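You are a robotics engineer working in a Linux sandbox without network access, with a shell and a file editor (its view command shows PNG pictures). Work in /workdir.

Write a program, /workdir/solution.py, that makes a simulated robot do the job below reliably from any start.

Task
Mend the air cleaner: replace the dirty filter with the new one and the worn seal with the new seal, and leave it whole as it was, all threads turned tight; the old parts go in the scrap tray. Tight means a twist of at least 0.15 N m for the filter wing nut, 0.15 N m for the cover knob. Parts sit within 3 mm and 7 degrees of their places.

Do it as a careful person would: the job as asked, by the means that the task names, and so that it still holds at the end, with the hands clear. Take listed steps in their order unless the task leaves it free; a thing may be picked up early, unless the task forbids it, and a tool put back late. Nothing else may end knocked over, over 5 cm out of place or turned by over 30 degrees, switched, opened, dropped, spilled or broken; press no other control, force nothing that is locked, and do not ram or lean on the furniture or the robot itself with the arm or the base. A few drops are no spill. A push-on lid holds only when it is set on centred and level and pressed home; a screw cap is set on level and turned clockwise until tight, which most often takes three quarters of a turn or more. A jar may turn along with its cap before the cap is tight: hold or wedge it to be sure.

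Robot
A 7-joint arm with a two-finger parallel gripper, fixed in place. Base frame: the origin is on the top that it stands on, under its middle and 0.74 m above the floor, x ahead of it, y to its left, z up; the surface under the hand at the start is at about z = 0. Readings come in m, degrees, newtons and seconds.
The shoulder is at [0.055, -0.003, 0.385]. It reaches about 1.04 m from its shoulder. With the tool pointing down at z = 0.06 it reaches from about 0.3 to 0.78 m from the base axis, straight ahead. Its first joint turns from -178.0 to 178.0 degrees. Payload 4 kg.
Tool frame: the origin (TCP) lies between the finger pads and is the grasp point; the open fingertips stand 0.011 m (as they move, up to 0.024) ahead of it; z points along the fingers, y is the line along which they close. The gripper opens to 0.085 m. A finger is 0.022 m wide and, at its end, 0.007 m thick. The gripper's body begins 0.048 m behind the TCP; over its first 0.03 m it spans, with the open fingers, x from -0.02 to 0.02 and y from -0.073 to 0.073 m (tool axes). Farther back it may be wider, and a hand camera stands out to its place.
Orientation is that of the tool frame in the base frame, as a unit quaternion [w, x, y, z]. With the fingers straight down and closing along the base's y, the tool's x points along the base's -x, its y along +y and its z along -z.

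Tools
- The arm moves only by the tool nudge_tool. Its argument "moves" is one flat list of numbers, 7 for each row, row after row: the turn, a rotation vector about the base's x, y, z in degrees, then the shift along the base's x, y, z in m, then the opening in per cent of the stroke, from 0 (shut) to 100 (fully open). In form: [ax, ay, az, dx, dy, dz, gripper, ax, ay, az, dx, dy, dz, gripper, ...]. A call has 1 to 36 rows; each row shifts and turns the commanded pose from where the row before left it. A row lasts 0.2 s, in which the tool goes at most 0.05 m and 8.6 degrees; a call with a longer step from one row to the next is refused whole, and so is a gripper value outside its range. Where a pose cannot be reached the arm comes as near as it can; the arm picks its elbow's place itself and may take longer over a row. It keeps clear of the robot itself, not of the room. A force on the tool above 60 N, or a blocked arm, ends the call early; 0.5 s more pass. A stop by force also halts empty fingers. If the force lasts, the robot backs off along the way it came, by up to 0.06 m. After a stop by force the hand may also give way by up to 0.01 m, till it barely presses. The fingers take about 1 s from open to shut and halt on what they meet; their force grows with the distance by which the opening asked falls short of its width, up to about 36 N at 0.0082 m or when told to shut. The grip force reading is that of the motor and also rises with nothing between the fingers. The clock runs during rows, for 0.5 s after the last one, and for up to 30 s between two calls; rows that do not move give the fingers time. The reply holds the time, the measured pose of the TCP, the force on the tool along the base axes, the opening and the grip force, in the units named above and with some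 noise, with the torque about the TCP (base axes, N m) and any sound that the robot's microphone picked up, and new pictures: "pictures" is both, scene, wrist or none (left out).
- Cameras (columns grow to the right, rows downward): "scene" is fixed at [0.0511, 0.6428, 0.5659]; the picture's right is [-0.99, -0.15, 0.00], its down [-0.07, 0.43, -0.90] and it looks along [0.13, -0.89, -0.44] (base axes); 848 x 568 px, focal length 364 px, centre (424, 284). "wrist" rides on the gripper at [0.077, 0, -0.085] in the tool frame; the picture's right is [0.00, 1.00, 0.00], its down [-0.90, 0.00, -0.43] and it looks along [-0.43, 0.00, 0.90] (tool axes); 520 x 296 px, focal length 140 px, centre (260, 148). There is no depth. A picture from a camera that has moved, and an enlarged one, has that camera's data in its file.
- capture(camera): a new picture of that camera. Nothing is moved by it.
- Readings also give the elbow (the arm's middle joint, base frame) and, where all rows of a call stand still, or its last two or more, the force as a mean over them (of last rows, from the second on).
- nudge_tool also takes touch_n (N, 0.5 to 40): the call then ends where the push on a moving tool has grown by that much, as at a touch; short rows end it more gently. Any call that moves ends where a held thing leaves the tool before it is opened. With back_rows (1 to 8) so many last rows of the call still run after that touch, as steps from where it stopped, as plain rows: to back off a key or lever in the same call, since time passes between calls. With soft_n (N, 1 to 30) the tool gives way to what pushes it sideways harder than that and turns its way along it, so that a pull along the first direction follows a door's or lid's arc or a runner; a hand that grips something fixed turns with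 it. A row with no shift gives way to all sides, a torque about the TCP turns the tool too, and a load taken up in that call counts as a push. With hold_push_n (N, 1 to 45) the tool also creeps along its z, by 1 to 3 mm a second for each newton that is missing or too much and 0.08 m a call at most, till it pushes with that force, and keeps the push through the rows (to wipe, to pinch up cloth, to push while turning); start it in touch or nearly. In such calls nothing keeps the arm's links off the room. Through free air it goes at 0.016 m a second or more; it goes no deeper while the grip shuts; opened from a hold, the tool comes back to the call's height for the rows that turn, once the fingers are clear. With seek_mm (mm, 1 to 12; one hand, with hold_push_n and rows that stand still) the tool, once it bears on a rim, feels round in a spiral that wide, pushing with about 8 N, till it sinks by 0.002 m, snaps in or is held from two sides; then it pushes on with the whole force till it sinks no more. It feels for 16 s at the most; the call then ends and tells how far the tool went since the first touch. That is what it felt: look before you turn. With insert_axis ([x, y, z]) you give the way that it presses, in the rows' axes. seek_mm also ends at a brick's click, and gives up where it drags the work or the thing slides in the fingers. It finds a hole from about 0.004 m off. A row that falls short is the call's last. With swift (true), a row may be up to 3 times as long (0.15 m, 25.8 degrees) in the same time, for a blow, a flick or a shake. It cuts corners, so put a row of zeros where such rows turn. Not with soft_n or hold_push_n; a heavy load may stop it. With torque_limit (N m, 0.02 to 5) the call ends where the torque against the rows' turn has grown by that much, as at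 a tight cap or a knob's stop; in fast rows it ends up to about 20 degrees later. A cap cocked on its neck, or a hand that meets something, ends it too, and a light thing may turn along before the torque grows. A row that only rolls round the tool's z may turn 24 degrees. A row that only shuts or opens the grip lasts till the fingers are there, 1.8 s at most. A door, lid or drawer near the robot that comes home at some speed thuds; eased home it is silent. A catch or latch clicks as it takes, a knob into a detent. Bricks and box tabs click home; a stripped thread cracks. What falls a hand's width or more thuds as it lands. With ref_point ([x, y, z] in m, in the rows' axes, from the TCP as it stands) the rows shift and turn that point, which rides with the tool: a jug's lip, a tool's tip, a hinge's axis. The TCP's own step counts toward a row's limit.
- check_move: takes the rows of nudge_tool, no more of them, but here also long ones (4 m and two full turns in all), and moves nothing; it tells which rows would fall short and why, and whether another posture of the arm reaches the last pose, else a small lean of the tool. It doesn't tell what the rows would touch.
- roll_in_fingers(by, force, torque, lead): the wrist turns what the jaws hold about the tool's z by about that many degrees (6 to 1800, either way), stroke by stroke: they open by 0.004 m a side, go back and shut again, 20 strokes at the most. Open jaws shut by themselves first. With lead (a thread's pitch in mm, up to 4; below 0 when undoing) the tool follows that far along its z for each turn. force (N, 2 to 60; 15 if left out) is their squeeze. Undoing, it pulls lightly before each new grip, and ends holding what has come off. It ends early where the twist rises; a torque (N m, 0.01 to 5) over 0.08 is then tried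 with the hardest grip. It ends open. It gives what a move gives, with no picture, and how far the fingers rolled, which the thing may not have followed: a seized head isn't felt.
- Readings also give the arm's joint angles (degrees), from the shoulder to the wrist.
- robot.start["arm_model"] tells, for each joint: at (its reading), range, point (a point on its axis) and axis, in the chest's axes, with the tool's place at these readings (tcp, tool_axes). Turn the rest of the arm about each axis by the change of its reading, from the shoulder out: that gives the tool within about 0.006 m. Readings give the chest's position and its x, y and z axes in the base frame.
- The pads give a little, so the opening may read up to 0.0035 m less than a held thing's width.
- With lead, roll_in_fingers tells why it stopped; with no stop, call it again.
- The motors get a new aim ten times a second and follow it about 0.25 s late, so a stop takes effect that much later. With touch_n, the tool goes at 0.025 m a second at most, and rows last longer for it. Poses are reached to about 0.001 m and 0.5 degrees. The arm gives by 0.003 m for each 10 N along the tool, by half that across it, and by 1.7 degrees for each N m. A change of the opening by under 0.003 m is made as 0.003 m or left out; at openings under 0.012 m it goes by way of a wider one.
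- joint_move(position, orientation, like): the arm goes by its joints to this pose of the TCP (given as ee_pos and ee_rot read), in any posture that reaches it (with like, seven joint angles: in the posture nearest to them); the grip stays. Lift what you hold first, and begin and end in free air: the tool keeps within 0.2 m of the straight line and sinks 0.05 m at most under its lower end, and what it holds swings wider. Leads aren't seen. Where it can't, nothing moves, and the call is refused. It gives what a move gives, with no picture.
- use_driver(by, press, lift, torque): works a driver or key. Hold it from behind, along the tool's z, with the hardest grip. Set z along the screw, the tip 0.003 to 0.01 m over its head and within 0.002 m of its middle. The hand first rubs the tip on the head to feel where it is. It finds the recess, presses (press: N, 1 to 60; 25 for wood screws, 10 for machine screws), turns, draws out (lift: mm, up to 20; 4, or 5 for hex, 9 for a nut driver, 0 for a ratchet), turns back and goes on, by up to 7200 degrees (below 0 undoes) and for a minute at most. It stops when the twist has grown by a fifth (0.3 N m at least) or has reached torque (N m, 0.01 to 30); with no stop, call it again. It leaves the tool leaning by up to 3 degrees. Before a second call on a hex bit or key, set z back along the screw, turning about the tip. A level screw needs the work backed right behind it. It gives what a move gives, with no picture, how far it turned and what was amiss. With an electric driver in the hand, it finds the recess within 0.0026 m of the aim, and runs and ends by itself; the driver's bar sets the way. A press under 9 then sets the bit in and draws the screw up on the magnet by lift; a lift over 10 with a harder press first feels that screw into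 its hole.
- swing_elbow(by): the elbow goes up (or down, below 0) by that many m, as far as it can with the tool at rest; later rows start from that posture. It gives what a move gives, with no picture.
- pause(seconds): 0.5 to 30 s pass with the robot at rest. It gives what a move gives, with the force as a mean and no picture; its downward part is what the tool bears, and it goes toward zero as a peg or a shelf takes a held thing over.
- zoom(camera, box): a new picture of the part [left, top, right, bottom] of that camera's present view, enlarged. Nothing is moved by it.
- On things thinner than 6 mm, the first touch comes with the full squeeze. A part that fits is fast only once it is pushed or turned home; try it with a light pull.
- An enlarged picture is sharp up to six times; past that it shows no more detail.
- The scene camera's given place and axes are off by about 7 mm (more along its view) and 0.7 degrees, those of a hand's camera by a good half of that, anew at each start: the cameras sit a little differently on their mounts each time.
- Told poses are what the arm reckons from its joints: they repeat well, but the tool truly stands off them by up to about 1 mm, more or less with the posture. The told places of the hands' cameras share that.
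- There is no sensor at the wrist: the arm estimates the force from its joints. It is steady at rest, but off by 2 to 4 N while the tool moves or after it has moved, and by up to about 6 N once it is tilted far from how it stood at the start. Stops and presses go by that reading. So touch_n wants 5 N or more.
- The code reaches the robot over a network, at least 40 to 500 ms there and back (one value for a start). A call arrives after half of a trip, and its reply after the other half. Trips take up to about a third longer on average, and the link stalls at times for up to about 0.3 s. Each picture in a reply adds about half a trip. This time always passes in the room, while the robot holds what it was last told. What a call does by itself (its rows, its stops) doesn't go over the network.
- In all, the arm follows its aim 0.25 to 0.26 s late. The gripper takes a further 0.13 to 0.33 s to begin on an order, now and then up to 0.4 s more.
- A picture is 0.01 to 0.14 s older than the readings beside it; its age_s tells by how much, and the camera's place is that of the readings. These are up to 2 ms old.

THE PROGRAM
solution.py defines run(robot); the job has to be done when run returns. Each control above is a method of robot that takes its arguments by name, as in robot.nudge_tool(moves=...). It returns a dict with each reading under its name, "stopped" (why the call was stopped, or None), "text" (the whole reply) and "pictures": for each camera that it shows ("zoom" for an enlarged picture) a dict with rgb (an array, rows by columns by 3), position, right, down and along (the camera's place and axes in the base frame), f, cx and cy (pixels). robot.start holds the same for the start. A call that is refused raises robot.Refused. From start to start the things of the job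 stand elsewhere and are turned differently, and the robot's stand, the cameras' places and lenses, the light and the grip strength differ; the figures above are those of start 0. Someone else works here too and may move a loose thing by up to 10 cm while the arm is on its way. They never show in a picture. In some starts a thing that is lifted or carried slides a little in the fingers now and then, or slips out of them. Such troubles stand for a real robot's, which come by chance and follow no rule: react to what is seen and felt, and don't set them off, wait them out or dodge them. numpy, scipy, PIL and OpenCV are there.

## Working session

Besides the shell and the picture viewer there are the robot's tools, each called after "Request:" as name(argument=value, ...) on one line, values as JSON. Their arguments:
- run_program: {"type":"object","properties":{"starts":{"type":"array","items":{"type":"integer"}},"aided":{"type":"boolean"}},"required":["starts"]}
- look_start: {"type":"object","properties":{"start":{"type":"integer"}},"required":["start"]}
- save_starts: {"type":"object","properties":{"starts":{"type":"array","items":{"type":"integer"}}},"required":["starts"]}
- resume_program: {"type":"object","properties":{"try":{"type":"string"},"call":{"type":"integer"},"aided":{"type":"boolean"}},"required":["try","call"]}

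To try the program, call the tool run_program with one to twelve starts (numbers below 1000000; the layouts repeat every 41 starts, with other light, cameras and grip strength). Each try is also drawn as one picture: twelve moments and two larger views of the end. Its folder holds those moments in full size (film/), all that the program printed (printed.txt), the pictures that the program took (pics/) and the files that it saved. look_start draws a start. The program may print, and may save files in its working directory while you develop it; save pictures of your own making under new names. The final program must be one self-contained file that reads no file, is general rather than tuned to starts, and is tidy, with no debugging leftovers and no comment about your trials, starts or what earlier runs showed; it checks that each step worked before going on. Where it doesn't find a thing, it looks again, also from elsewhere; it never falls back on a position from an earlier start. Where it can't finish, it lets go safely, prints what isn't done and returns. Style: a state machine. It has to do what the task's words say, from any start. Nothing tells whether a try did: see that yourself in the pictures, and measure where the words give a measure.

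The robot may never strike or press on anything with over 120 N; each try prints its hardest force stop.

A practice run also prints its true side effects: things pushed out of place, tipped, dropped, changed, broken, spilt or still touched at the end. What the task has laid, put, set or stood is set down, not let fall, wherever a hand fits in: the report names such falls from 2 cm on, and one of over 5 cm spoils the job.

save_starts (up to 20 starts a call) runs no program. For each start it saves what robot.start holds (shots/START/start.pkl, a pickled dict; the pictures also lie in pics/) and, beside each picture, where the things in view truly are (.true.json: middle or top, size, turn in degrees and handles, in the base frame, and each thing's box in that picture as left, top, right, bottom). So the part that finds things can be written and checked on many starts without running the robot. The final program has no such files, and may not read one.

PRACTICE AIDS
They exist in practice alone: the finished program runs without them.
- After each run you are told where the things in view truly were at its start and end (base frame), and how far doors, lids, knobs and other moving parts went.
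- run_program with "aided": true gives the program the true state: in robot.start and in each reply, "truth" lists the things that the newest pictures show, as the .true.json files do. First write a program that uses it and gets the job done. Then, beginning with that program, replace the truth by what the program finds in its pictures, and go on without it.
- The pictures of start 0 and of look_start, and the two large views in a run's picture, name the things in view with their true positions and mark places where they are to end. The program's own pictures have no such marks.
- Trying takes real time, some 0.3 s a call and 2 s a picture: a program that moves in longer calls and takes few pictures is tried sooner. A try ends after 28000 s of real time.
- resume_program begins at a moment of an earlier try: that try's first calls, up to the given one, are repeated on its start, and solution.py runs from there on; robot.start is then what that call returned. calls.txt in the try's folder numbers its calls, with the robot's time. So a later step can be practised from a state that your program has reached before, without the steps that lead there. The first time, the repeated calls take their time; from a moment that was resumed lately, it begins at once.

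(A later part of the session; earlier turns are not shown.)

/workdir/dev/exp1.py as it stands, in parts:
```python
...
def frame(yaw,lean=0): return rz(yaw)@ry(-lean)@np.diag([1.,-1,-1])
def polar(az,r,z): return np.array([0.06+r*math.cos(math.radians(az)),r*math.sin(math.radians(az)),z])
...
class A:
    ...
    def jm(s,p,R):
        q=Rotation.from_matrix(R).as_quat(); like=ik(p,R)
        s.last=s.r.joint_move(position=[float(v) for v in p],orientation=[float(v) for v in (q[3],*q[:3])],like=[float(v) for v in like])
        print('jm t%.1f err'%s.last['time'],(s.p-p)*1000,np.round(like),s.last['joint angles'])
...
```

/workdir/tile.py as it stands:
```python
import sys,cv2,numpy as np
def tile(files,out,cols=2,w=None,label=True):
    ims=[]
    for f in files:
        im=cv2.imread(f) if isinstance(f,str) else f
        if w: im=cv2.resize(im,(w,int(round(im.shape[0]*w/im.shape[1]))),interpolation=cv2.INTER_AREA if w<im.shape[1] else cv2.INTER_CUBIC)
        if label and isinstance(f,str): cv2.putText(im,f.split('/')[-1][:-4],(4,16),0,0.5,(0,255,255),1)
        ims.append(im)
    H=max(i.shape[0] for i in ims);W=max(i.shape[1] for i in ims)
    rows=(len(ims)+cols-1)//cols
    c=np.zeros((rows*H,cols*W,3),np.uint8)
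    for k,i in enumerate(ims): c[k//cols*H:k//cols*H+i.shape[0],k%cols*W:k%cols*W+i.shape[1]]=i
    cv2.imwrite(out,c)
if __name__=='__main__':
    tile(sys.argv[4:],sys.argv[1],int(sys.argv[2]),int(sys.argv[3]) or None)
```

Request:
run_program(starts=[0,1,3,6,8,9,14,26,30,32,36,38], aided=true)

```text
start 0: the program ran to its end; ended at 42 s after 24 calls; force stops 0; side effects: none; picture: runs/016_start0/film.png
truly, at the start (base frame, m): air cleaner base middle [0.548, -0.338, 0.069], turned -85.0 degrees; new seal middle [0.861, -0.509, 0.005], turned -123.0 degrees; new filter middle [0.816, -0.404, 0.024], turned -158.0 degrees; air cleaner cover middle [0.548, -0.338, 0.079], turned -85.0 degrees; cover knob middle [0.548, -0.338, 0.139], turned -85.0 degrees; scrap tray top [0.396, -0.085, 0.004], turned -45.0 degrees; scrap tray middle [0.396, -0.085, 0.015], turned -45.0 degrees
truly, at the end (base frame, m): air cleaner base middle [0.548, -0.338, 0.069], turned -85.0 degrees; new seal middle [0.861, -0.509, 0.005], turned -123.0 degrees; new filter middle [0.816, -0.404, 0.024], turned -158.0 degrees; air cleaner cover middle [0.548, -0.338, 0.079], turned -85.0 degrees; cover knob middle [0.548, -0.338, 0.139], turned -85.0 degrees; scrap tray top [0.396, -0.085, 0.004], turned -45.0 degrees; air cleaner leaflet middle [0.776, -0.094, 0.133], turned -52.0 degrees; scrap tray middle [0.396, -0.085, 0.015], turned -45.0 degrees
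go t1.4 err [0.4 0.1 0.5] [-0.11  0.    0.  ] [-58.8, 22.5, 8.3, 75.6, -3.2, 82.0, -113.1] None []
jm t8.0 err [-0.1703  0.3632 -0.1   ] [-80.  -4.   0. 113.  -0.  46.   0.] [-74.3, -3.9, 5.1, 113.2, 0.9, 45.7, -0.7]
go t11.4 err [ 0.2545 -0.3213  0.1   ] [ 0.14 -0.19  0.12] [-74.7, -6.8, -34.1, 112.5, -7.4, 53.3, 8.8] None []
go t16.0 err [0.1368 0.1297 0.2   ] [-0.27  0.17 -0.13] [-5.4, -3.3, -14.7, 112.5, -1.4, 45.9, 1.6] None []
go t19.4 err [-0.5425 -1.2689 -0.1   ] [ 0.27 -0.31  0.12] [-28.0, 20.0, 10.3, 87.2, -7.2, 43.1, 6.0] None []
go t21.2 err [-0.1  0.4  0.1] [-0.11  0.03  0.01] [-29.9, 44.3, 10.3, 63.8, -7.4, 72.5, 4.9] None []
go t24.8 err [-0.4  0.4 -0.7] [0.   0.   0.14] [-20.4, 46.2, 30.9, 64.5, -22.6, 74.8, -75.5] None []
go t26.5 err [0.7 0.  0.3] [ 0.1   0.05 -0.27] [-20.2, 52.8, 30.0, 71.3, -26.6, 62.8, -72.6] None []
go t30.1 err [-0.6 -0.1  0.7] [-0.11  0.03  0.27] [-30.8, 50.4, 8.0, 71.1, -7.1, 59.0, 5.2] None []
go t33.7 err [ 0.1  0.  -0.8] [-0.05  0.1  -0.11] [-41.7, 51.7, -14.1, 70.2, 12.9, 59.7, 81.4] None []
go t35.4 err [0.5 0.1 0.7] [-0.05  0.1  -0.27] [-41.8, 45.5, -15.2, 62.8, 11.4, 73.0, 82.8] None []
go t36.6 err [ 0.5  0.  -0.1] [ 0.06 -0.36  0.25] [-42.2, 45.3, -15.5, 63.4, 11.2, 72.4, 83.4] None []
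go t37.5 err [-0.6 -0.3 -0.2] [-0.05  0.1   0.35] [-41.9, 45.5, -15.3, 63.0, 11.5, 72.9, 83.3] None []
go t38.3 err [-0.1  0.2 -0.2] [ 0.46  0.11 -0.16] [-42.0, 45.8, -15.3, 62.4, 11.1, 73.5, 83.1] None []
go t39.6 err [-0.1  0.1 -0.3] [-0.05  0.1  -0.16] [-41.8, 46.0, -15.1, 63.8, 11.5, 71.6, 82.7] None []
go t40.9 err [ 0.  -0.3  0.3] [-0.05  0.1  -0.16] [-41.9, 46.5, -15.0, 64.7, 11.6, 70.2, 82.5] None []
go t42.1 err [-0.1  0.3  0.1] [ 0.06 -0.36  0.25] [-42.2, 46.8, -15.2, 66.2, 11.6, 68.1, 83.0] None []
real 1798547648.573694 28.167883157730103

start 1: the program ran to its end; ended at 45 s after 24 calls; force stops 0; side effects: none; picture: runs/016_start1/film.png
truly, at the start (base frame, m): air cleaner base middle [0.221, -0.435, 0.069], turned -58.0 degrees; new seal middle [0.338, -0.714, 0.005], turned -31.0 degrees; new filter middle [0.206, -0.607, 0.024], turned -58.0 degrees; air cleaner cover middle [0.221, -0.435, 0.079], turned -58.0 degrees; cover knob middle [0.221, -0.435, 0.139], turned -58.0 degrees; scrap tray top [0.22, -0.19, 0.004], turned -90.0 degrees; air cleaner leaflet middle [0.5, -0.52, 0.133], turned -94.0 degrees; scrap tray middle [0.22, -0.19, 0.015], turned -90.0 degrees
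truly, at the end (base frame, m): air cleaner base middle [0.221, -0.435, 0.069], turned -58.0 degrees; new seal middle [0.338, -0.714, 0.005], turned -31.0 degrees; new filter middle [0.206, -0.607, 0.024], turned -58.0 degrees; air cleaner cover middle [0.221, -0.435, 0.079], turned -58.0 degrees; cover knob middle [0.221, -0.435, 0.139], turned -58.0 degrees; scrap tray top [0.22, -0.19, 0.004], turned -90.0 degrees; air cleaner leaflet middle [0.5, -0.52, 0.133], turned -94.0 degrees; scrap tray middle [0.22, -0.19, 0.015], turned -90.0 degrees
go t1.4 err [-0.1 -0.1  0.3] [-0.11 -0.11  0.  ] [-8.0, 26.2, 31.6, 72.8, -13.5, 84.5, -141.8] None []
jm t9.4 err [ 0.5668 -0.2183 -0.1   ] [-25.  -4.   0. 113.   0.  46.   0.] [-22.8, -3.6, 2.0, 113.0, 0.0, 45.8, 0.3]
go t12.2 err [-1.2573  0.7176 -0.2   ] [-0.11  0.03  0.1 ] [-42.4, -8.0, 24.1, 114.3, 5.2, 53.0, -5.0] None []
go t16.2 err [ 0.1817 -0.3668  0.2   ] [0.09 0.03 0.  ] [-100.1, -4.1, 13.8, 113.3, 1.7, 45.9, -1.6] None []
go t20.3 err [-0.1622 -0.7039 -0.8   ] [ 0.08 -0.16 -0.21] [-76.8, 20.7, -9.8, 86.6, 5.8, 43.1, -4.6] None []
go t23.1 err [0.8 0.4 0.5] [-0.04 -0.25  0.05] [-77.0, 28.5, -10.6, 93.8, 5.7, 58.2, -5.0] None []
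go t26.7 err [-0.2  0.1  1.3] [-0.02  0.11  0.2 ] [-61.4, 28.0, 12.4, 94.3, -6.7, 58.5, -83.6] None []
go t28.5 err [ 0.4 -0.2 -0.3] [ 0.15 -0.21 -0.27] [-63.6, 37.0, 9.7, 101.0, -9.1, 43.0, -81.8] None []
go t32.1 err [ 0.4 -0.1 -0.3] [-0.07 -0.09  0.37] [-79.3, 38.0, -14.3, 100.5, 12.7, 43.1, -10.7] None []
go t35.8 err [ 0.6  0.4 -0.7] [-0.34 -0.06 -0.03] [-94.1, 43.4, -38.5, 100.3, 34.8, 48.5, 59.7] None []
go t37.6 err [-0.3  0.6  1.2] [ 0.19  0.27 -0.16] [-97.8, 35.7, -45.0, 92.7, 27.5, 63.6, 65.6] None []
go t38.9 err [-0.4 -0.6 -0.7] [ 0.15 -0.21 -0.27] [-98.2, 35.8, -45.1, 92.9, 27.4, 63.0, 65.9] None []
go t39.9 err [ 0.   0.3 -0.5] [-0.34 -0.06  0.31] [-98.1, 35.5, -45.2, 93.4, 27.7, 62.5, 65.9] None []
go t40.8 err [0.3 0.2 0.5] [ 0.21  0.15 -0.16] [-97.6, 35.8, -44.9, 92.6, 27.5, 63.6, 65.6] None []
go t42.1 err [ 0.2 -0.7  0.2] [ 0.17 -0.32 -0.14] [-97.8, 36.4, -44.5, 93.6, 27.9, 61.7, 65.5] None []
go t43.4 err [ 0.1  0.1 -0.2] [-0.27  0.19  0.2 ] [-97.1, 36.8, -43.7, 94.9, 29.0, 59.8, 64.7] None []
go t44.8 err [-1.  -0.2 -0.1] [0.11 0.02 0.08] [-97.0, 37.8, -43.2, 95.4, 29.4, 58.8, 64.6] None []
real 1798547662.042254 29.43839955329895

start 3: the program crashed; ended at 2 s after 2 calls; force stops 0; side effects: none; picture: runs/016_start3/film.png
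truly, at the start (base frame, m): air cleaner base middle [0.133, 0.45, 0.069], turned 68.0 degrees; new seal middle [0.262, 0.546, 0.005], turned 151.0 degrees; new filter middle [0.367, 0.345, 0.024], turned -76.0 degrees; air cleaner cover middle [0.133, 0.45, 0.079], turned 68.0 degrees; cover knob middle [0.133, 0.45, 0.139], turned 68.0 degrees; scrap tray top [0.014, 0.255, 0.004], turned 45.0 degrees; scrap tray middle [0.014, 0.255, 0.015], turned 45.0 degrees; air cleaner leaflet middle [0.062, 0.709, 0.133], turned 35.0 degrees; oil bottle middle [-0.534, 0.272, 0.109], turned 33.0 degrees
truly, at the end (base frame, m): air cleaner base middle [0.133, 0.45, 0.069], turned 68.0 degrees; new seal middle [0.262, 0.546, 0.005], turned 151.0 degrees; new filter middle [0.367, 0.345, 0.024], turned -76.0 degrees; air cleaner cover middle [0.133, 0.45, 0.079], turned 68.0 degrees; cover knob middle [0.133, 0.45, 0.139], turned 68.0 degrees; scrap tray top [0.014, 0.255, 0.004], turned 45.0 degrees
go t1.3 err [ 0.5 -0.4  0.2] [0.23 0.11 0.  ] [92.2, 31.5, -48.6, 71.6, 23.2, 86.4, 42.3] None []
Traceback (most recent call last):
  File "solution.py", line 47, in run
    if first: a.jm(polar(az+d,r,0.42),frame(az+d,lean)); first=False; rep=robot.capture(camera='wrist')
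              ~~~~^^^^^^^^^^^^^^^^^^^^^^^^^^^^^^^^^^^^^
  File "solution.py", line 33, in jm
    s.last=s.r.joint_move(position=[float(v) for v in p],orientation=[float(v) for v in (q[3],*q[:3])],like=[float(v) for v in like])
           ~~~~~~~~~~~~~~^^^^^^^^^^^^^^^^^^^^^^^^^^^^^^^^^^^^^^^^^^^^^^^^^^^^^^^^^^^^^^^^^^^^^^^^^^^^^^^^^^^^^^^^^^^^^^^^^^^^^^^^^^^^
Refused: it found no way there; nothing moved

start 6: the program ran to its end; ended at 39 s after 24 calls; force stops 0; side effects: none; picture: runs/016_start6/film.png
truly, at the start (base frame, m): air cleaner base middle [0.464, -0.322, 0.069], turned -28.0 degrees; new seal middle [0.86, -0.451, 0.005], turned -123.0 degrees; new filter middle [0.639, -0.482, 0.024], turned -158.0 degrees; air cleaner cover middle [0.464, -0.322, 0.079], turned -28.0 degrees; cover knob middle [0.464, -0.322, 0.139], turned -28.0 degrees; scrap tray top [0.325, -0.085, 0.004], turned -45.0 degrees
truly, at the end (base frame, m): air cleaner base middle [0.464, -0.322, 0.069], turned -28.0 degrees; new seal middle [0.86, -0.451, 0.005], turned -123.0 degrees; new filter middle [0.639, -0.482, 0.024], turned -158.0 degrees; air cleaner cover middle [0.464, -0.322, 0.079], turned -28.0 degrees; cover knob middle [0.464, -0.322, 0.139], turned -28.0 degrees; scrap tray top [0.325, -0.085, 0.004], turned -45.0 degrees; air cleaner leaflet middle [0.595, -0.065, 0.133], turned -42.0 degrees; scrap tray middle [0.325, -0.085, 0.015], turned -45.0 degrees
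go t1.2 err [ 0.1  0.4 -0.3] [-0.11  0.    0.  ] [-72.4, 18.5, 3.3, 81.5, -1.0, 80.0, -104.3] None []
jm t7.2 err [ 0.7064  0.0727 -0.3   ] [-84.  -4.   0. 113.   0.  46.   0.] [-82.6, -3.7, 0.9, 113.1, 0.2, 45.7, -0.4]
go t9.8 err [-0.1202 -0.22    0.4   ] [-0.13 -0.08  0.13] [-66.5, -6.4, -24.2, 112.8, -4.7, 53.1, 5.8] None []
go t13.9 err [-0.1727  0.7064 -1.1   ] [0.08 0.25 0.04] [-3.1, -3.3, -8.7, 112.7, -1.3, 45.9, 1.5] None []
go t17.2 err [-1.0004 -0.5334  0.6   ] [-0.03 -0.06  0.23] [-27.7, 20.0, 15.9, 87.5, -10.0, 43.3, 8.4] None []
go t19.0 err [ 0.2  0.3 -0.1] [0.04 0.11 0.02] [-29.5, 34.6, 15.3, 83.2, -9.6, 63.7, 8.0] None []
go t22.4 err [ 0.5  0.5 -0.9] [-0.25  0.52 -0.36] [-16.2, 37.8, 38.0, 83.7, -23.7, 66.8, -71.2] None []
go t24.0 err [-0.3 -0.2  0.6] [ 0.05 -0.36  0.25] [-19.0, 44.8, 33.4, 90.9, -29.5, 53.0, -65.6] None []
go t27.4 err [ 0.  -0.3 -0.3] [0.   0.   0.13] [-32.8, 42.0, 9.8, 89.8, -8.7, 48.9, 7.4] None []
go t30.8 err [-0.7 -0.3 -0.1] [-0.05  0.1  -0.11] [-47.3, 43.1, -14.3, 89.2, 13.0, 49.5, 79.5] None []
go t32.4 err [0.4 0.4 0. ] [ 0.15 -0.05 -0.11] [-48.5, 35.6, -16.3, 82.3, 10.2, 63.6, 81.8] None []
go t33.5 err [ 0.3 -0.6 -0.9] [-0.16 -0.2   0.25] [-48.4, 35.5, -16.3, 82.5, 10.5, 63.2, 82.0] None []
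go t34.3 err [-0.2  0.1  0.2] [-0.05 -0.15  0.15] [-48.4, 35.4, -16.3, 82.6, 10.4, 63.4, 81.9] None []
go t35.1 err [-0.1  0.2 -0.1] [-0.05  0.36 -0.36] [-48.0, 35.6, -16.0, 82.1, 10.6, 64.0, 81.2] None []
go t36.4 err [-0.4  0.2  0.3] [ 0.26 -0.   -0.01] [-48.4, 36.2, -16.2, 83.1, 10.5, 62.4, 81.8] None []
go t37.6 err [ 0.3 -0.5 -0.2] [ 0.26 -0.   -0.01] [-48.3, 37.0, -16.0, 83.7, 10.7, 61.0, 81.6] None []
go t38.8 err [0.1 0.3 0.3] [-0.26  0.   -0.01] [-47.9, 37.4, -15.6, 85.0, 11.3, 59.0, 81.0] None []
real 1798547662.0829055 27.142105102539062

start 8: the program crashed; ended at 1 s after 2 calls; force stops 0; side effects: none; picture: runs/016_start8/film.png
truly, at the start (base frame, m): air cleaner base middle [0.238, 0.59, 0.069], turned -81.0 degrees; new seal middle [0.287, 0.262, 0.005], turned -171.0 degrees; new filter middle [0.101, 0.433, 0.024], turned -140.0 degrees; air cleaner cover middle [0.238, 0.59, 0.079], turned -81.0 degrees; cover knob middle [0.238, 0.59, 0.139], turned -81.0 degrees; scrap tray top [0.516, 0.629, 0.004], turned -135.0 degrees; air cleaner leaflet middle [0.484, 0.207, 0.133], turned -134.0 degrees
truly, at the end (base frame, m): air cleaner base middle [0.238, 0.59, 0.069], turned -81.0 degrees; new seal middle [0.287, 0.262, 0.005], turned -171.0 degrees; new filter middle [0.101, 0.433, 0.024], turned -140.0 degrees; air cleaner cover middle [0.238, 0.59, 0.079], turned -81.0 degrees; cover knob middle [0.238, 0.59, 0.139], turned -81.0 degrees; scrap tray top [0.516, 0.629, 0.004], turned -135.0 degrees
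go t1.4 err [-0.5  0.   0.9] [ 0.11 -0.    0.11] [70.3, 15.5, -13.6, 86.0, 3.7, 78.7, 95.8] None []
Traceback (most recent call last):
  File "solution.py", line 47, in run
    if first: a.jm(polar(az+d,r,0.42),frame(az+d,lean)); first=False; rep=robot.capture(camera='wrist')
              ~~~~^^^^^^^^^^^^^^^^^^^^^^^^^^^^^^^^^^^^^
  File "solution.py", line 33, in jm
    s.last=s.r.joint_move(position=[float(v) for v in p],orientation=[float(v) for v in (q[3],*q[:3])],like=[float(v) for v in like])
           ~~~~~~~~~~~~~~^^^^^^^^^^^^^^^^^^^^^^^^^^^^^^^^^^^^^^^^^^^^^^^^^^^^^^^^^^^^^^^^^^^^^^^^^^^^^^^^^^^^^^^^^^^^^^^^^^^^^^^^^^^^
Refused: it found no way there; nothing moved

start 9: the program ran to its end; ended at 38 s after 24 calls; force stops 0; side effects: none; picture: runs/016_start9/film.png
truly, at the start (base frame, m): air cleaner base middle [0.459, 0.238, 0.069], turned -87.0 degrees; new seal middle [0.643, 0.224, 0.005], turned 54.0 degrees; new filter middle [0.791, 0.313, 0.024], turned -162.0 degrees; air cleaner cover middle [0.459, 0.238, 0.079], turned -87.0 degrees; cover knob middle [0.459, 0.238, 0.139], turned -87.0 degrees; scrap tray top [0.19, 0.22, 0.004], turned 0.0 degrees; air cleaner leaflet middle [0.418, 0.505, 0.133], turned -19.0 degrees; scrap tray middle [0.19, 0.22, 0.015], turned 0.0 degrees
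truly, at the end (base frame, m): air cleaner base middle [0.459, 0.238, 0.069], turned -87.0 degrees; new seal middle [0.643, 0.224, 0.005], turned 54.0 degrees; new filter middle [0.791, 0.313, 0.024], turned -162.0 degrees; air cleaner cover middle [0.459, 0.238, 0.079], turned -87.0 degrees; cover knob middle [0.459, 0.238, 0.139], turned -87.0 degrees; scrap tray top [0.19, 0.22, 0.004], turned 0.0 degrees; air cleaner leaflet middle [0.418, 0.505, 0.133], turned -19.0 degrees; scrap tray middle [0.19, 0.22, 0.015], turned 0.0 degrees
go t1.0 err [0.1 0.6 0.3] [ 0.11 -0.11  0.  ] [50.6, 26.8, 1.3, 68.8, -0.6, 84.3, 130.6] None []
jm t8.3 err [ 0.0833  0.195  -0.1   ] [ 76.  -4.   0. 113.   0.  46.   0.] [72.6, -3.6, -2.9, 112.9, -0.3, 45.7, 0.4]
go t10.9 err [ 0.725  -0.6202  0.    ] [-0.07  0.02  0.27] [53.5, -7.3, 20.3, 113.8, 3.9, 53.2, -3.6] None []
go t13.4 err [-0.905   0.9167  0.1   ] [ 0.14 -0.04 -0.25] [32.7, -7.0, 42.5, 114.3, 8.5, 46.1, -8.4] None []
go t16.5 err [ 0.2083  0.833  -0.1   ] [ 0.06 -0.16  0.04] [45.9, 20.4, 21.7, 87.7, -13.3, 43.5, 10.7] None []
go t18.4 err [-0.2 -0.4  0.3] [ 0.14 -0.08  0.15] [45.3, 28.6, 21.9, 94.7, -12.2, 58.9, 11.5] None []
go t21.7 err [-0.4  0.   0. ] [ 0.04 -0.16 -0.05] [59.5, 32.6, 44.7, 95.4, -25.4, 62.4, -66.6] None []
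go t23.3 err [-0.1 -0.3 -0.2] [ 0.06  0.1  -0.05] [55.8, 41.4, 39.3, 101.8, -33.7, 49.2, -59.9] None []
go t26.7 err [0.4 0.2 0.1] [-0.33 -0.09  0.04] [40.7, 37.3, 14.9, 100.9, -12.7, 43.6, 11.4] None []
go t30.0 err [0.1 0.  0.2] [-0.26  0.01  0.11] [24.4, 37.5, -9.6, 100.3, 8.8, 43.0, 82.4] None []
go t31.6 err [ 0.1 -0.5  0.3] [0.11 0.2  0.11] [22.2, 28.9, -12.3, 93.5, 6.6, 58.5, 84.4] None []
go t32.5 err [ 0.3  0.6 -0.1] [0.01 0.26 0.11] [22.3, 29.0, -12.3, 93.3, 6.7, 58.6, 84.3] None []
go t33.4 err [ 0.2 -0.5 -0.3] [-0.11 -0.2  -0.4 ] [22.7, 28.8, -12.0, 93.8, 7.0, 58.1, 83.5] None []
go t34.2 err [-0.3  0.3 -0.2] [-0.11 -0.2   0.11] [22.7, 28.8, -12.1, 93.7, 7.1, 58.1, 83.8] None []
go t35.4 err [-0.5 -0.8 -0.3] [0.01 0.26 0.11] [22.3, 29.7, -12.2, 94.4, 6.9, 56.8, 84.2] None []
go t36.6 err [0.4 0.7 0.5] [0.11 0.2  0.11] [22.4, 30.5, -12.2, 95.0, 7.2, 55.4, 83.9] None []
go t37.8 err [ 0.3 -0.3 -0.1] [-0.01 -0.26 -0.4 ] [22.9, 31.1, -11.7, 96.2, 7.8, 53.3, 82.7] None []
real 1798547662.9634633 26.42159366607666

start 14: the program ran to its end; ended at 38 s after 24 calls; force stops 0; side effects: none; picture: runs/016_start14/film.png
truly, at the start (base frame, m): air cleaner base middle [0.208, 0.575, 0.069], turned -73.0 degrees; new seal middle [0.18, 0.264, 0.005], turned 163.0 degrees; new filter middle [0.321, 0.394, 0.024], turned -129.0 degrees; air cleaner cover middle [0.208, 0.575, 0.079], turned -73.0 degrees; cover knob middle [0.208, 0.575, 0.139], turned -73.0 degrees; scrap tray top [0.22, 0.81, 0.004], turned -90.0 degrees; air cleaner leaflet middle [0.571, 0.59, 0.133], turned -95.0 degrees
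truly, at the end (base frame, m): air cleaner base middle [0.208, 0.575, 0.069], turned -73.0 degrees; new seal middle [0.18, 0.264, 0.005], turned 163.0 degrees; new filter middle [0.321, 0.394, 0.024], turned -129.0 degrees; air cleaner cover middle [0.208, 0.575, 0.079], turned -73.0 degrees; cover knob middle [0.208, 0.575, 0.139], turned -73.0 degrees; scrap tray top [0.22, 0.81, 0.004], turned -90.0 degrees; scrap tray middle [0.22, 0.81, 0.015], turned -90.0 degrees; air cleaner leaflet middle [0.571, 0.59, 0.133], turned -95.0 degrees
go t1.4 err [-0.5 -0.8  0.5] [0.11 0.   0.  ] [41.3, 12.5, -9.0, 89.9, 2.0, 77.7, 129.5] None []
jm t8.7 err [ 0.182   0.1885 -0.4   ] [ 31.  -4.   0. 113.   0.  46.   0.] [33.9, -3.7, 3.3, 113.0, 0.4, 45.9, -0.2]
go t11.3 err [-1.036  -0.5366  0.3   ] [ 0.08 -0.22  0.21] [48.6, -6.5, -23.5, 112.9, -4.5, 53.0, 5.4] None []
go t13.2 err [109.5115   0.782    1.    ] [ -1.82  -0.22 -16.77] [64.5, -9.8, -33.1, 115.5, -10.3, 50.0, 10.4] None ['out of reach, approached as far as the arm can']
go t16.0 err [ 1.34    0.4391 -0.4   ] [-0.01 -0.05 -0.13] [60.9, 21.8, -20.8, 86.2, 13.1, 43.8, -10.1] None []
go t17.7 err [-0.2 -0.2  0.5] [ 0.18  0.14 -0.2 ] [67.0, 45.8, -18.2, 63.1, 13.4, 73.0, -8.5] None []
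go t21.1 err [-0.2 -0.2  0.6] [0.03 0.23 0.18] [76.7, 44.3, 2.9, 63.5, -2.4, 72.2, -88.2] None []
go t22.8 err [-0.3 -0.2 -0.2] [ 0.11 -0.01  0.3 ] [76.8, 50.4, 2.8, 71.0, -2.6, 58.6, -87.9] None []
go t26.2 err [0.2 0.1 0.1] [ 0.21 -0.27 -0.11] [66.3, 52.1, -18.8, 70.5, 17.3, 59.9, -11.6] None []
go t29.6 err [0.4 0.1 0. ] [ 0.07 -0.36  0.18] [57.6, 56.8, -38.9, 69.8, 35.8, 65.1, 67.3] None []
go t31.3 err [-0.2  0.3 -0.2] [-0.2   0.26 -0.04] [57.7, 50.8, -41.4, 61.9, 31.4, 77.6, 71.1] None []
go t32.3 err [-0.1  0.2  0.1] [ 0.23 -0.03 -0.04] [57.7, 50.5, -41.4, 62.6, 31.6, 77.0, 70.8] None []
go t33.1 err [ 0.5 -0.6  0.2] [-0.08  0.24 -0.04] [57.6, 50.8, -41.4, 62.0, 31.4, 77.7, 71.1] None []
go t34.0 err [ 0.1  0.8 -0.1] [-0.14 -0.21 -0.16] [58.1, 50.7, -41.2, 62.0, 31.7, 77.6, 70.8] None []
go t35.2 err [ 0.  -0.6 -0.3] [ 0.13  0.1  -0.16] [57.4, 51.0, -41.2, 63.6, 31.7, 75.8, 70.6] None []
go t37.2 err [0.2 0.  0.4] [-0.13 -0.1   0.18] [57.7, 51.7, -40.9, 63.9, 32.2, 75.0, 70.6] None []
go t38.4 err [0.  0.3 0. ] [-0.13 -0.1   0.18] [57.7, 52.3, -40.6, 64.8, 32.5, 73.7, 70.2] None []
real 1798547680.6859653 24.82137632369995

start 26: the program ran to its end; ended at 39 s after 24 calls; force stops 0; side effects: none; picture: runs/016_start26/film.png
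truly, at the start (base frame, m): air cleaner base middle [0.533, -0.116, 0.069], turned 152.0 degrees; new seal middle [0.221, -0.39, 0.005], turned -141.0 degrees; new filter middle [0.429, -0.283, 0.024], turned -54.0 degrees; air cleaner cover middle [0.533, -0.116, 0.079], turned 152.0 degrees; cover knob middle [0.533, -0.116, 0.139], turned 152.0 degrees; scrap tray top [0.81, -0.22, 0.004], turned 180.0 degrees
truly, at the end (base frame, m): air cleaner base middle [0.533, -0.116, 0.069], turned 152.0 degrees; new seal middle [0.221, -0.39, 0.005], turned -141.0 degrees; new filter middle [0.429, -0.283, 0.024], turned -54.0 degrees; air cleaner cover middle [0.533, -0.116, 0.079], turned 152.0 degrees; cover knob middle [0.533, -0.116, 0.139], turned 152.0 degrees; scrap tray top [0.81, -0.22, 0.004], turned 180.0 degrees; scrap tray middle [0.81, -0.22, 0.015], turned 180.0 degrees; air cleaner leaflet middle [0.612, -0.528, 0.133], turned 173.0 degrees
go t1.0 err [0.  0.5 0.2] [-0.11  0.    0.11] [-55.2, 13.8, 5.9, 87.9, -1.4, 78.3, -118.8] None []
jm t7.7 err [0.3664 0.4713 0.    ] [-59.  -4.   0. 113.   0.  46.  -0.] [-58.6, -3.7, 0.4, 113.0, 0.0, 45.9, -0.1]
go t11.2 err [-0.5391  0.4466 -0.2   ] [0.05 0.16 0.37] [-22.4, -6.2, -7.2, 113.1, -1.7, 53.2, 2.4] None []
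go t13.9 err [-0.4713 -0.5336 -0.5   ] [ 0.09 -0.04  0.05] [-0.7, -3.7, -29.2, 112.6, -4.0, 45.5, 4.6] None []
go t17.1 err [-0.0319 -0.189   0.    ] [-0.29  0.03 -0.21] [-19.0, 20.4, -7.5, 86.7, 5.2, 43.0, -4.0] None []
go t18.9 err [-0.1  0.3 -0.1] [ 0.01  0.11 -0.12] [-18.2, 31.0, -6.8, 89.1, 4.1, 60.2, -3.5] None []
go t22.4 err [ 0.1  0.2 -0.5] [-0.29 -0.37  0.13] [-3.1, 30.8, 16.6, 90.2, -9.6, 60.1, -81.4] None []
go t24.2 err [ 0.1 -0.1  0.1] [-0.21  0.27  0.13] [-5.3, 39.3, 13.4, 96.2, -11.5, 46.1, -79.8] None []
go t27.5 err [ 0.4 -0.3  0.5] [ 0.14  0.21 -0.23] [-20.5, 39.8, -10.3, 95.2, 9.1, 46.1, -7.8] None []
go t30.8 err [ 0.1 -0.6  0.5] [ 0.16 -0.02  0.13] [-35.1, 44.4, -34.5, 95.0, 30.8, 50.4, 64.5] None []
go t32.3 err [0.  0.5 0.8] [ 0.07 -0.09  0.13] [-38.1, 36.8, -40.0, 88.3, 25.3, 64.2, 68.9] None []
go t33.2 err [-0.2 -0.2 -1.1] [-0.32  0.04 -0.19] [-37.8, 36.8, -39.7, 88.6, 25.5, 63.9, 68.3] None []
go t34.0 err [0.6 0.4 0.5] [-0.34 -0.12 -0.19] [-37.7, 36.7, -39.7, 88.3, 25.5, 64.1, 68.3] None []
go t34.8 err [-0.7 -0.7 -0.7] [0.09 0.07 0.29] [-38.2, 36.9, -40.0, 88.3, 25.3, 64.2, 69.2] None []
go t36.0 err [-0.2  0.6  0.2] [ 0.09  0.07 -0.19] [-37.8, 37.5, -39.5, 89.0, 25.6, 62.9, 68.3] None []
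go t37.2 err [ 0.4 -0.7  0.6] [ 0.09  0.07 -0.19] [-37.6, 38.3, -39.0, 89.7, 26.2, 61.6, 68.0] None []
go t38.6 err [ 0.6  0.1 -0.5] [0.09 0.07 0.29] [-37.3, 39.1, -38.6, 90.6, 26.8, 59.9, 67.8] None []
real 1798547677.2431564 24.11620545387268

start 30: the program ran to its end; ended at 38 s after 24 calls; force stops 0; side effects: none; picture: runs/016_start30/film.png
truly, at the start (base frame, m): air cleaner base middle [0.324, 0.188, 0.069], turned -105.0 degrees; new seal middle [0.314, -0.068, 0.005], turned -76.0 degrees; new filter middle [0.241, -0.252, 0.024], turned 50.0 degrees; air cleaner cover middle [0.324, 0.188, 0.079], turned -105.0 degrees; cover knob middle [0.324, 0.188, 0.139], turned -105.0 degrees; scrap tray top [0.587, 0.276, 0.004], turned -135.0 degrees; scrap tray middle [0.587, 0.276, 0.015], turned -135.0 degrees
truly, at the end (base frame, m): air cleaner base middle [0.324, 0.188, 0.069], turned -105.0 degrees; new seal middle [0.314, -0.068, 0.005], turned -76.0 degrees; new filter middle [0.241, -0.252, 0.024], turned 50.0 degrees; air cleaner cover middle [0.324, 0.188, 0.079], turned -105.0 degrees; cover knob middle [0.324, 0.188, 0.139], turned -105.0 degrees; scrap tray top [0.587, 0.276, 0.004], turned -135.0 degrees; scrap tray middle [0.587, 0.276, 0.015], turned -135.0 degrees; air cleaner leaflet middle [0.691, -0.024, 0.133], turned -154.0 degrees
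go t1.7 err [ 0.  -0.1  0.4] [ 0.    0.   -0.11] [39.0, 17.8, -12.4, 83.0, 3.8, 79.6, 128.4] None []
jm t8.9 err [-0.7256 -0.0628  0.    ] [ 80.  -4.   0. 113.   0.  46.   0.] [75.1, -3.7, -4.9, 113.1, -0.6, 45.4, 0.7]
go t11.5 err [ 0.956  -0.7252 -0.4   ] [-0.31  0.19  0.1 ] [55.6, -6.9, 18.1, 113.6, 3.5, 53.3, -3.4] None []
go t14.1 err [0.0372 0.4256 0.7   ] [ 0.15  0.18 -0.06] [35.6, -6.4, 41.3, 113.9, 7.6, 46.3, -7.4] None []
go t17.2 err [ 0.3601  0.6579 -0.6   ] [ 0.3  -0.19 -0.32] [49.1, 20.3, 19.6, 87.8, -11.9, 43.1, 9.2] None []
go t19.6 err [-0.8 -1.1 -0.1] [ 0.03 -0.11  0.18] [52.4, 11.8, 20.4, 120.0, -5.4, 49.0, 6.8] None []
go t22.9 err [1.1 0.3 0.2] [ 0.15 -0.21  0.13] [66.5, 13.2, 37.6, 120.2, -10.6, 49.5, -77.1] None []
go t24.4 err [-0.3 -0.2 -0.1] [0.16 0.31 0.13] [56.7, 26.3, 28.6, 128.0, -24.9, 31.0, -63.4] None []
go t27.6 err [-0.1  0.3  0.4] [ 0.1  -0.33 -0.18] [38.5, 24.5, 4.1, 127.5, -3.6, 27.7, 3.7] None []
go t30.9 err [-0.1  0.2  0.2] [-0.26  0.    0.03] [18.5, 26.9, -22.2, 126.5, 20.4, 30.0, 69.2] None []
go t32.4 err [-0.2 -0.5  0.6] [-0.21 -0.15 -0.07] [10.2, 14.4, -30.2, 118.4, 9.7, 49.6, 79.4] None []
go t33.2 err [-0.2  0.9 -0.7] [ 0.31 -0.16 -0.07] [9.9, 14.4, -30.3, 118.6, 9.4, 49.0, 79.8] None []
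go t34.0 err [ 1.  -0.3  0.3] [-0.2   0.36 -0.07] [9.9, 14.8, -30.2, 117.8, 9.5, 50.1, 79.9] None []
go t34.8 err [-0.7 -0.2  0.2] [ 0.31 -0.16 -0.07] [9.7, 14.2, -30.4, 118.7, 9.2, 49.1, 80.1] None []
go t35.9 err [-0.4 -0.2 -0.1] [-0.21 -0.15  0.03] [10.8, 15.6, -29.9, 119.4, 10.7, 47.6, 78.4] None []
go t37.1 err [0.2 0.9 0.1] [-0.2   0.36  0.03] [11.3, 17.1, -29.5, 119.9, 11.4, 46.1, 77.8] None []
go t38.2 err [ 0.4 -0.9 -0.4] [ 0.31 -0.16  0.03] [11.4, 17.8, -29.1, 121.6, 12.3, 43.1, 77.1] None []
real 1798547662.7522638 27.173730850219727

start 32: the program ran to its end; ended at 42 s after 24 calls; force stops 0; side effects: none; picture: runs/016_start32/film.png
truly, at the start (base frame, m): air cleaner base middle [0.439, -0.365, 0.069], turned -49.0 degrees; new seal middle [0.547, -0.457, 0.005], turned -133.0 degrees; new filter middle [0.647, -0.344, 0.024], turned -93.0 degrees; air cleaner cover middle [0.439, -0.365, 0.079], turned -49.0 degrees; cover knob middle [0.439, -0.365, 0.139], turned -49.0 degrees; scrap tray top [0.361, -0.05, 0.004], turned -45.0 degrees; scrap tray middle [0.361, -0.05, 0.015], turned -45.0 degrees; air cleaner leaflet middle [0.614, -0.006, 0.133], turned -40.0 degrees
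truly, at the end (base frame, m): air cleaner base middle [0.439, -0.365, 0.069], turned -49.0 degrees; new seal middle [0.547, -0.457, 0.005], turned -133.0 degrees; new filter middle [0.647, -0.344, 0.024], turned -93.0 degrees; air cleaner cover middle [0.439, -0.365, 0.079], turned -49.0 degrees; cover knob middle [0.439, -0.365, 0.139], turned -49.0 degrees; scrap tray top [0.361, -0.05, 0.004], turned -45.0 degrees; scrap tray middle [0.361, -0.05, 0.015], turned -45.0 degrees; air cleaner leaflet middle [0.614, -0.006, 0.133], turned -40.0 degrees
go t1.4 err [-0.4  0.2  0. ] [-0.11 -0.11  0.  ] [-28.9, 19.6, 16.1, 80.3, -5.4, 80.7, -135.1] None []
jm t9.1 err [ 0.0708  0.2745 -0.4   ] [  1.  -4.   0. 113.   0.  46.   0.] [-7.6, -3.6, -7.9, 113.1, -1.0, 45.4, 1.0]
go t11.8 err [-0.6026 -0.6758  1.1   ] [ 0.11 -0.29  0.07] [-23.7, -7.3, 18.4, 113.7, 3.2, 53.2, -3.0] None []
go t16.0 err [-0.6255  0.4292 -0.1   ] [0.35 0.09 0.06] [-89.4, -3.6, -0.2, 112.8, -0.1, 46.1, 0.5] None []
go t19.2 err [ 1.829  -0.0931 -0.2   ] [-0.07 -0.08  0.04] [-59.7, 22.1, -22.9, 86.1, 14.5, 43.8, -11.2] None []
go t21.0 err [-0.1  0.4  0.3] [-0.02  0.26 -0.02] [-56.5, 37.5, -21.9, 80.1, 14.6, 65.3, -11.3] None []
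go t24.5 err [0.1 0.3 0. ] [-0.5   0.29 -0.18] [-43.5, 35.3, 0.4, 80.9, 0.3, 63.7, -90.4] None []
go t26.2 err [-0.7  0.   0.7] [ 0.28 -0.38 -0.07] [-43.9, 42.7, 0.8, 87.7, -1.3, 49.5, -88.7] None []
go t29.7 err [ 0.8 -1.  -1. ] [-0.26 -0.02  0.34] [-57.7, 45.7, -23.6, 86.8, 21.7, 51.8, -16.7] None []
go t33.3 err [ 0.   0.8 -0.2] [-0.15  0.06 -0.18] [-68.4, 51.8, -44.9, 86.5, 40.7, 58.9, 58.7] None []
go t35.0 err [0.1 0.4 0.6] [ 0.06  0.15 -0.07] [-70.3, 45.2, -50.3, 79.1, 35.0, 72.0, 63.5] None []
go t36.1 err [0.  0.3 0.1] [ 0.17  0.2  -0.18] [-70.3, 45.2, -50.3, 79.1, 35.0, 72.0, 63.5] None []
go t37.0 err [ 0.2 -0.6  0.3] [-0.02 -0.26  0.33] [-70.7, 45.2, -50.5, 79.5, 35.1, 71.4, 64.1] None []
go t37.9 err [-0.4  0.  -0.3] [ 0.09 -0.21  0.33] [-70.7, 45.1, -50.5, 79.7, 35.1, 71.3, 64.0] None []
go t39.1 err [-0.3  0.4  0.3] [-0.13  0.32 -0.18] [-70.0, 45.6, -49.7, 80.3, 35.6, 70.4, 62.9] None []
go t40.4 err [-0.5 -0.2 -0.2] [ 0.09 -0.21 -0.18] [-70.4, 46.3, -49.4, 81.3, 35.9, 68.7, 62.7] None []
go t41.7 err [ 0.3 -0.2 -0.2] [-0.09  0.21  0.08] [-69.8, 47.0, -48.7, 81.8, 36.6, 67.8, 62.4] None []
real 1798547679.6645977 25.159900426864624

start 36: the program ran to its end; ended at 38 s after 24 calls; force stops 0; side effects: none; picture: runs/016_start36/film.png
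truly, at the start (base frame, m): air cleaner base middle [0.407, -0.005, 0.069], turned -93.0 degrees; new seal middle [0.181, 0.11, 0.005], turned 82.0 degrees; new filter middle [0.031, -0.257, 0.024], turned -75.0 degrees; air cleaner cover middle [0.407, -0.005, 0.079], turned -93.0 degrees; cover knob middle [0.407, -0.005, 0.139], turned -93.0 degrees; scrap tray top [0.516, 0.205, 0.004], turned -135.0 degrees; scrap tray middle [0.516, 0.205, 0.015], turned -135.0 degrees
truly, at the end (base frame, m): air cleaner base middle [0.407, -0.005, 0.069], turned -93.0 degrees; new seal middle [0.181, 0.11, 0.005], turned 82.0 degrees; new filter middle [0.031, -0.257, 0.024], turned -75.0 degrees; air cleaner cover middle [0.407, -0.005, 0.079], turned -93.0 degrees; cover knob middle [0.407, -0.005, 0.139], turned -93.0 degrees; scrap tray top [0.516, 0.205, 0.004], turned -135.0 degrees; air cleaner leaflet middle [0.636, -0.144, 0.133], turned -143.0 degrees; scrap tray middle [0.516, 0.205, 0.015], turned -135.0 degrees
go t1.0 err [ 0.  -0.3  0.2] [ 0.11 -0.11  0.  ] [21.2, 26.4, -19.0, 71.1, 8.4, 83.7, 140.7] None []
jm t8.8 err [0.2115 0.0618 0.2   ] [ 44.  -4.   0. 113.   0.  46.  -0.] [34.6, -3.4, -8.5, 112.6, -1.4, 46.0, 1.9]
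go t11.4 err [-0.1626 -0.4132 -0.2   ] [-0.03 -0.17 -0.34] [12.8, -7.0, 12.2, 114.0, 2.5, 52.7, -2.7] None []
go t14.0 err [-0.5382 -0.2115  0.    ] [0.07 0.16 0.14] [-8.6, -5.7, 34.3, 114.0, 5.9, 45.9, -5.4] None []
go t17.1 err [ 0.5623  0.6446 -0.7   ] [ 0.32 -0.13  0.08] [8.8, 20.2, 14.0, 87.4, -9.0, 43.2, 7.2] None []
go t19.5 err [-0.5  0.   0.6] [-0.23  0.12  0.02] [10.1, 14.6, 13.4, 115.7, -4.1, 50.3, 4.8] None []
go t22.8 err [-1.  -0.2  0.8] [0.08 0.08 0.18] [25.5, 15.6, 33.0, 116.4, -11.0, 51.0, -77.2] None []
go t24.3 err [ 0.3 -0.2  0.1] [-0.16 -0.16 -0.31] [18.8, 27.8, 26.2, 124.0, -22.3, 32.3, -67.3] None []
go t27.6 err [ 0.6 -0.3  0. ] [0.   0.   0.14] [-0.9, 26.7, 0.3, 123.0, -0.3, 30.4, 0.7] None []
go t30.9 err [-0.7 -0.3  0.1] [-0.24 -0.08  0.02] [-19.4, 29.2, -24.9, 122.6, 22.9, 32.5, 67.0] None []
go t32.4 err [ 0.   0.8 -0.1] [ 0.32 -0.16 -0.07] [-27.5, 17.8, -32.9, 114.7, 12.0, 50.8, 77.3] None []
go t33.3 err [ 0.2 -0.5  0.2] [-0.08  0.24 -0.07] [-27.0, 17.9, -32.7, 114.4, 12.4, 51.2, 76.8] None []
go t34.1 err [-0.8 -0.1 -0.1] [-0.08  0.08 -0.07] [-27.0, 17.8, -32.7, 114.5, 12.4, 51.1, 76.7] None []
go t34.9 err [0.7 0.2 0. ] [-0.08  0.24  0.42] [-26.9, 18.1, -32.7, 114.3, 12.6, 51.2, 77.1] None []
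go t36.1 err [-0.1  0.2  0.2] [ 0.24 -0.08 -0.07] [-26.9, 18.8, -32.4, 115.6, 12.8, 48.9, 76.5] None []
go t37.3 err [-1.  -0.5 -0.4] [-0.08 -0.24 -0.07] [-26.0, 19.8, -31.7, 116.8, 14.2, 47.0, 75.1] None []
go t38.5 err [1.2 0.2 0. ] [-0.08 -0.24 -0.07] [-25.1, 21.0, -31.0, 117.3, 15.2, 45.4, 74.1] None []
real 1798547649.2114139 26.858810424804688

start 38: the program ran to its end; ended at 39 s after 24 calls; force stops 0; side effects: none; picture: runs/016_start38/film.png
truly, at the start (base frame, m): air cleaner base middle [0.543, -0.399, 0.069], turned -53.0 degrees; new seal middle [0.776, -0.289, 0.005], turned -73.0 degrees; new filter middle [0.612, -0.29, 0.024], turned -139.0 degrees; air cleaner cover middle [0.543, -0.399, 0.079], turned -53.0 degrees; cover knob middle [0.543, -0.399, 0.139], turned -53.0 degrees; scrap tray top [0.325, -0.085, 0.004], turned -45.0 degrees
truly, at the end (base frame, m): air cleaner base middle [0.543, -0.399, 0.069], turned -53.0 degrees; new seal middle [0.776, -0.289, 0.005], turned -73.0 degrees; new filter middle [0.612, -0.29, 0.024], turned -139.0 degrees; air cleaner cover middle [0.543, -0.399, 0.079], turned -53.0 degrees; cover knob middle [0.543, -0.399, 0.139], turned -53.0 degrees; scrap tray top [0.325, -0.085, 0.004], turned -45.0 degrees
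go t1.0 err [ 0.4  0.1 -0.3] [-0.11  0.    0.  ] [-77.1, 23.9, 9.7, 73.5, -3.9, 82.8, -93.6] None []
jm t6.5 err [0.0764 0.2982 0.4   ] [-85.  -4.   0. 113.   0.  46.   0.] [-82.9, -3.8, 1.7, 113.0, 0.3, 45.8, 0.0]
go t9.8 err [-0.0462  0.3773 -0.9   ] [ 0.04  0.02 -0.32] [-70.2, -6.4, -26.6, 112.8, -5.0, 53.0, 5.6] None []
go t14.1 err [-0.2982  0.6764 -0.4   ] [-0.04 -0.21  0.07] [-1.3, -3.7, -6.1, 113.2, -0.9, 45.3, 1.1] None []
go t17.2 err [ 0.2229 -0.5711 -1.    ] [0.09 0.04 0.  ] [-26.7, 20.5, 18.6, 87.3, -11.5, 43.7, 9.1] None []
go t18.9 err [-1.  -0.2  0.8] [ 0.22 -0.08  0.15] [-33.0, 49.6, 17.0, 53.7, -13.3, 78.3, 7.5] None []
go t22.4 err [ 0.8 -0.2 -0.1] [-0.05  0.1  -0.13] [-25.9, 51.9, 35.1, 53.9, -27.1, 81.0, -75.8] None []
go t24.1 err [-0.4  0.4 -0.2] [-0.05  0.1  -0.03] [-25.5, 57.3, 32.9, 62.2, -29.4, 68.1, -73.0] None []
go t27.5 err [0.7 0.5 1.1] [0.   0.   0.15] [-33.7, 54.9, 13.5, 61.5, -12.2, 64.8, 7.4] None []
go t30.9 err [-1.5  0.6 -0.6] [-0.1  -0.05 -0.28] [-43.1, 55.0, -7.6, 61.5, 7.0, 63.8, 85.8] None []
go t32.6 err [ 0.6  0.6 -0.7] [0.16 0.2  0.23] [-42.8, 50.1, -8.2, 52.7, 6.5, 77.8, 86.8] None []
go t33.6 err [-0.2 -0.8 -0.2] [0.16 0.2  0.13] [-43.0, 50.1, -8.2, 52.4, 6.4, 78.0, 87.0] None []
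go t34.5 err [0.4 0.5 0.7] [-0.41  0.06 -0.39] [-42.7, 49.7, -8.0, 53.3, 6.6, 77.2, 86.2] None []
go t35.3 err [-0.5 -0.1 -0.6] [ 0.3  -0.37  0.23] [-43.3, 49.8, -8.4, 53.3, 6.2, 77.2, 87.1] None []
go t36.6 err [ 0.5 -0.8 -0.1] [-0.31  0.11  0.13] [-42.8, 50.3, -8.0, 53.9, 6.7, 76.0, 86.7] None []
go t37.8 err [-0.3  0.6  0.8] [ 0.16  0.2  -0.39] [-42.9, 50.7, -8.1, 54.9, 6.5, 75.0, 86.3] None []
go t39.0 err [-0.2 -0.3 -0.5] [ 0.3  -0.37  0.23] [-43.4, 51.2, -8.4, 56.1, 6.4, 73.0, 86.9] None []
real 1798547650.7301052 27.861309051513672
```

```bash
cd /workdir; ls runs; grep -h real runs/*/printed.txt
```

```text
004_start2
005_start2
006_start2
007_start2
008_start2
009_start2
010_start2
011_start2
012_start2
013_start2
014_start2
015_start2
016_start0
016_start1
016_start14
016_start26
016_start3
016_start30
016_start32
016_start36
016_start38
016_start6
016_start8
016_start9
real 1798547648.573694 28.167883157730103
real 1798547662.042254 29.43839955329895
real 1798547680.6859653 24.82137632369995
real 1798547677.2431564 24.11620545387268
real 1798547662.7522638 27.173730850219727
real 1798547679.6645977 25.159900426864624
real 1798547649.2114139 26.858810424804688
real 1798547650.7301052 27.861309051513672
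real 1798547662.0829055 27.142105102539062
real 1798547662.9634633 26.42159366607666
```

```bash
cd /workdir && sed '/^def run/,$d' dev/exp1.py > dev/lib1.py && cat dev/lib1.py - > solution.py <<'E'
def run(robot):
    a=A(robot); p=polar(-30,0.5,0.35); R=frame(-30); a.jm(p,R)
    def seq(name,calls,**k):
        E=[];p0=a.p;d=np.zeros(3)
        for rows in calls:
            a.last=robot.nudge_tool(moves=[float(v) for r in rows for v in r],**k); d+=np.sum(rows,0)[3:6]
            E.append((a.p-p0-d)*1000)
        E=np.array(E); print(name,'x',E[:,0].round(1),'y',E[:,1].round(1),'std',E.std(0).round(2))
    z=[0,0,0,0,0,0,100]
    up=[0,0,0,0,0,.005,100]; dn=[0,0,0,0,0,-.005,100]
    seq('zero',[[z]]*8)
    seq('updn',[[up,up],[dn,dn]]*8)
    seq('updn still',[[up,up,z,z,z,z],[dn,dn,z,z,z,z]]*6)
    seq('touch',[[up,up],[dn,dn]]*6,touch_n=6)
    seq('tiny x',[[[0,0,0,.0003,0,0,100]]]*10)
    E=[]
    for k in range(6): a.last=robot.pause(seconds=0.5); E.append(a.p*1000)
    print('pause',np.array(E).std(0))
    for az in (80,90,95,100,105,110,-120,-140,-160):
        for r,z in ((0.3,0.1),(0.5,0.1),(0.4,0.42)):
            n=8; rows=[]; pp=a.p
            for k in range(1,n+1):
                q=polar(-30+(az+30)*k/n,0.5+(r-0.5)*k/n,0.35+(z-.35)*k/n); rows+=[0,0,(az+30)/n,*(q-pp),100]; pp=q
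            rep=robot.check_move(moves=[float(v) for v in rows])
            if 'would fall short' in rep and rep['would fall short']: print(az,r,z,str(rep['would fall short'])[:150])
E
python3 tile.py view/a.jpg 4 420 $(for s in 0 1 6 9 14 26 30 36; do ls runs/016_start$s/pics/*_wrist.png | sed -n 2,5p; done)
```

```text
(no output)
```

Request:
run_program(starts=[2], aided=true)

```text
start 2: the program ran to its end; ended at 77 s after 92 calls; force stops 0; side effects: none; picture: runs/017_start2/film.png
truly, at the start (base frame, m): air cleaner base middle [0.502, -0.225, 0.069], turned -67.0 degrees; new seal middle [0.677, -0.317, 0.005], turned -108.0 degrees; new filter middle [0.561, -0.43, 0.024], turned -93.0 degrees; air cleaner cover middle [0.502, -0.225, 0.079], turned -67.0 degrees; cover knob middle [0.502, -0.225, 0.139], turned -67.0 degrees; scrap tray top [0.361, -0.05, 0.004], turned -45.0 degrees
truly, at the end (base frame, m): air cleaner base middle [0.502, -0.225, 0.069], turned -67.0 degrees; new seal middle [0.677, -0.317, 0.005], turned -108.0 degrees; new filter middle [0.561, -0.43, 0.024], turned -93.0 degrees; air cleaner cover middle [0.502, -0.225, 0.079], turned -67.0 degrees; cover knob middle [0.502, -0.225, 0.139], turned -67.0 degrees; scrap tray top [0.361, -0.05, 0.004], turned -45.0 degrees; scrap tray middle [0.361, -0.05, 0.015], turned -45.0 degrees; air cleaner leaflet middle [0.773, -0.054, 0.133], turned -33.0 degrees
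jm t6.8 err [-0.2127  0.2     0.1   ] [-30.  28.   0.  79.   0.  72.   0.] [-29.9, 28.3, 0.4, 79.3, -0.2, 72.2, 0.2]
zero x [0. 0. 0. 0. 0. 0. 0. 0.] y [0.1 0.1 0.1 0.1 0.1 0.1 0.1 0.1] std [0. 0. 0.]
updn x [ 0.7  0.1  0.   0.3  0.6  0.3  0.3  0.3  0.  -0.1  0.6  0.3  0.3  0.3  0.2  0. ] y [-0.4  0.1 -0.2  0.  -0.3 -0.1  0.  -0.1  0.   0.3 -0.2 -0.3 -0.2 -0.1 -0.2 -0.1] std [0.22 0.17 0.37]
updn still x [-0.1  0.   0.4  0.2  0.   0.1 -0.3  0.   0.3  0.  -0.1 -0.2] y [ 0.1  0.  -0.3 -0.1  0.  -0.2 -0.1 -0.1 -0.2 -0.3 -0.2 -0.5] std [0.19 0.16 0.19]
touch x [ 0.4 -0.1  0.5  0.6  0.1  0.1  0.1  0.2  0.2  0.1  1.   0.1] y [-0.4  0.1  0.2  0.  -0.1  0.   0.1  0.2  0.4  0.2 -0.1  0. ] std [0.29 0.19 0.36]
tiny x x [-0.3  0.2  0.6  0.2 -0.1  0.3 -0.  -0.3 -0.6  0.5] y [ 0.  -0.4  0.6  0.5  0.5 -0.1 -0.1 -0.1  0.   0.7] std [0.36 0.36 0.07]
pause [0.     0.     0.0373]
```

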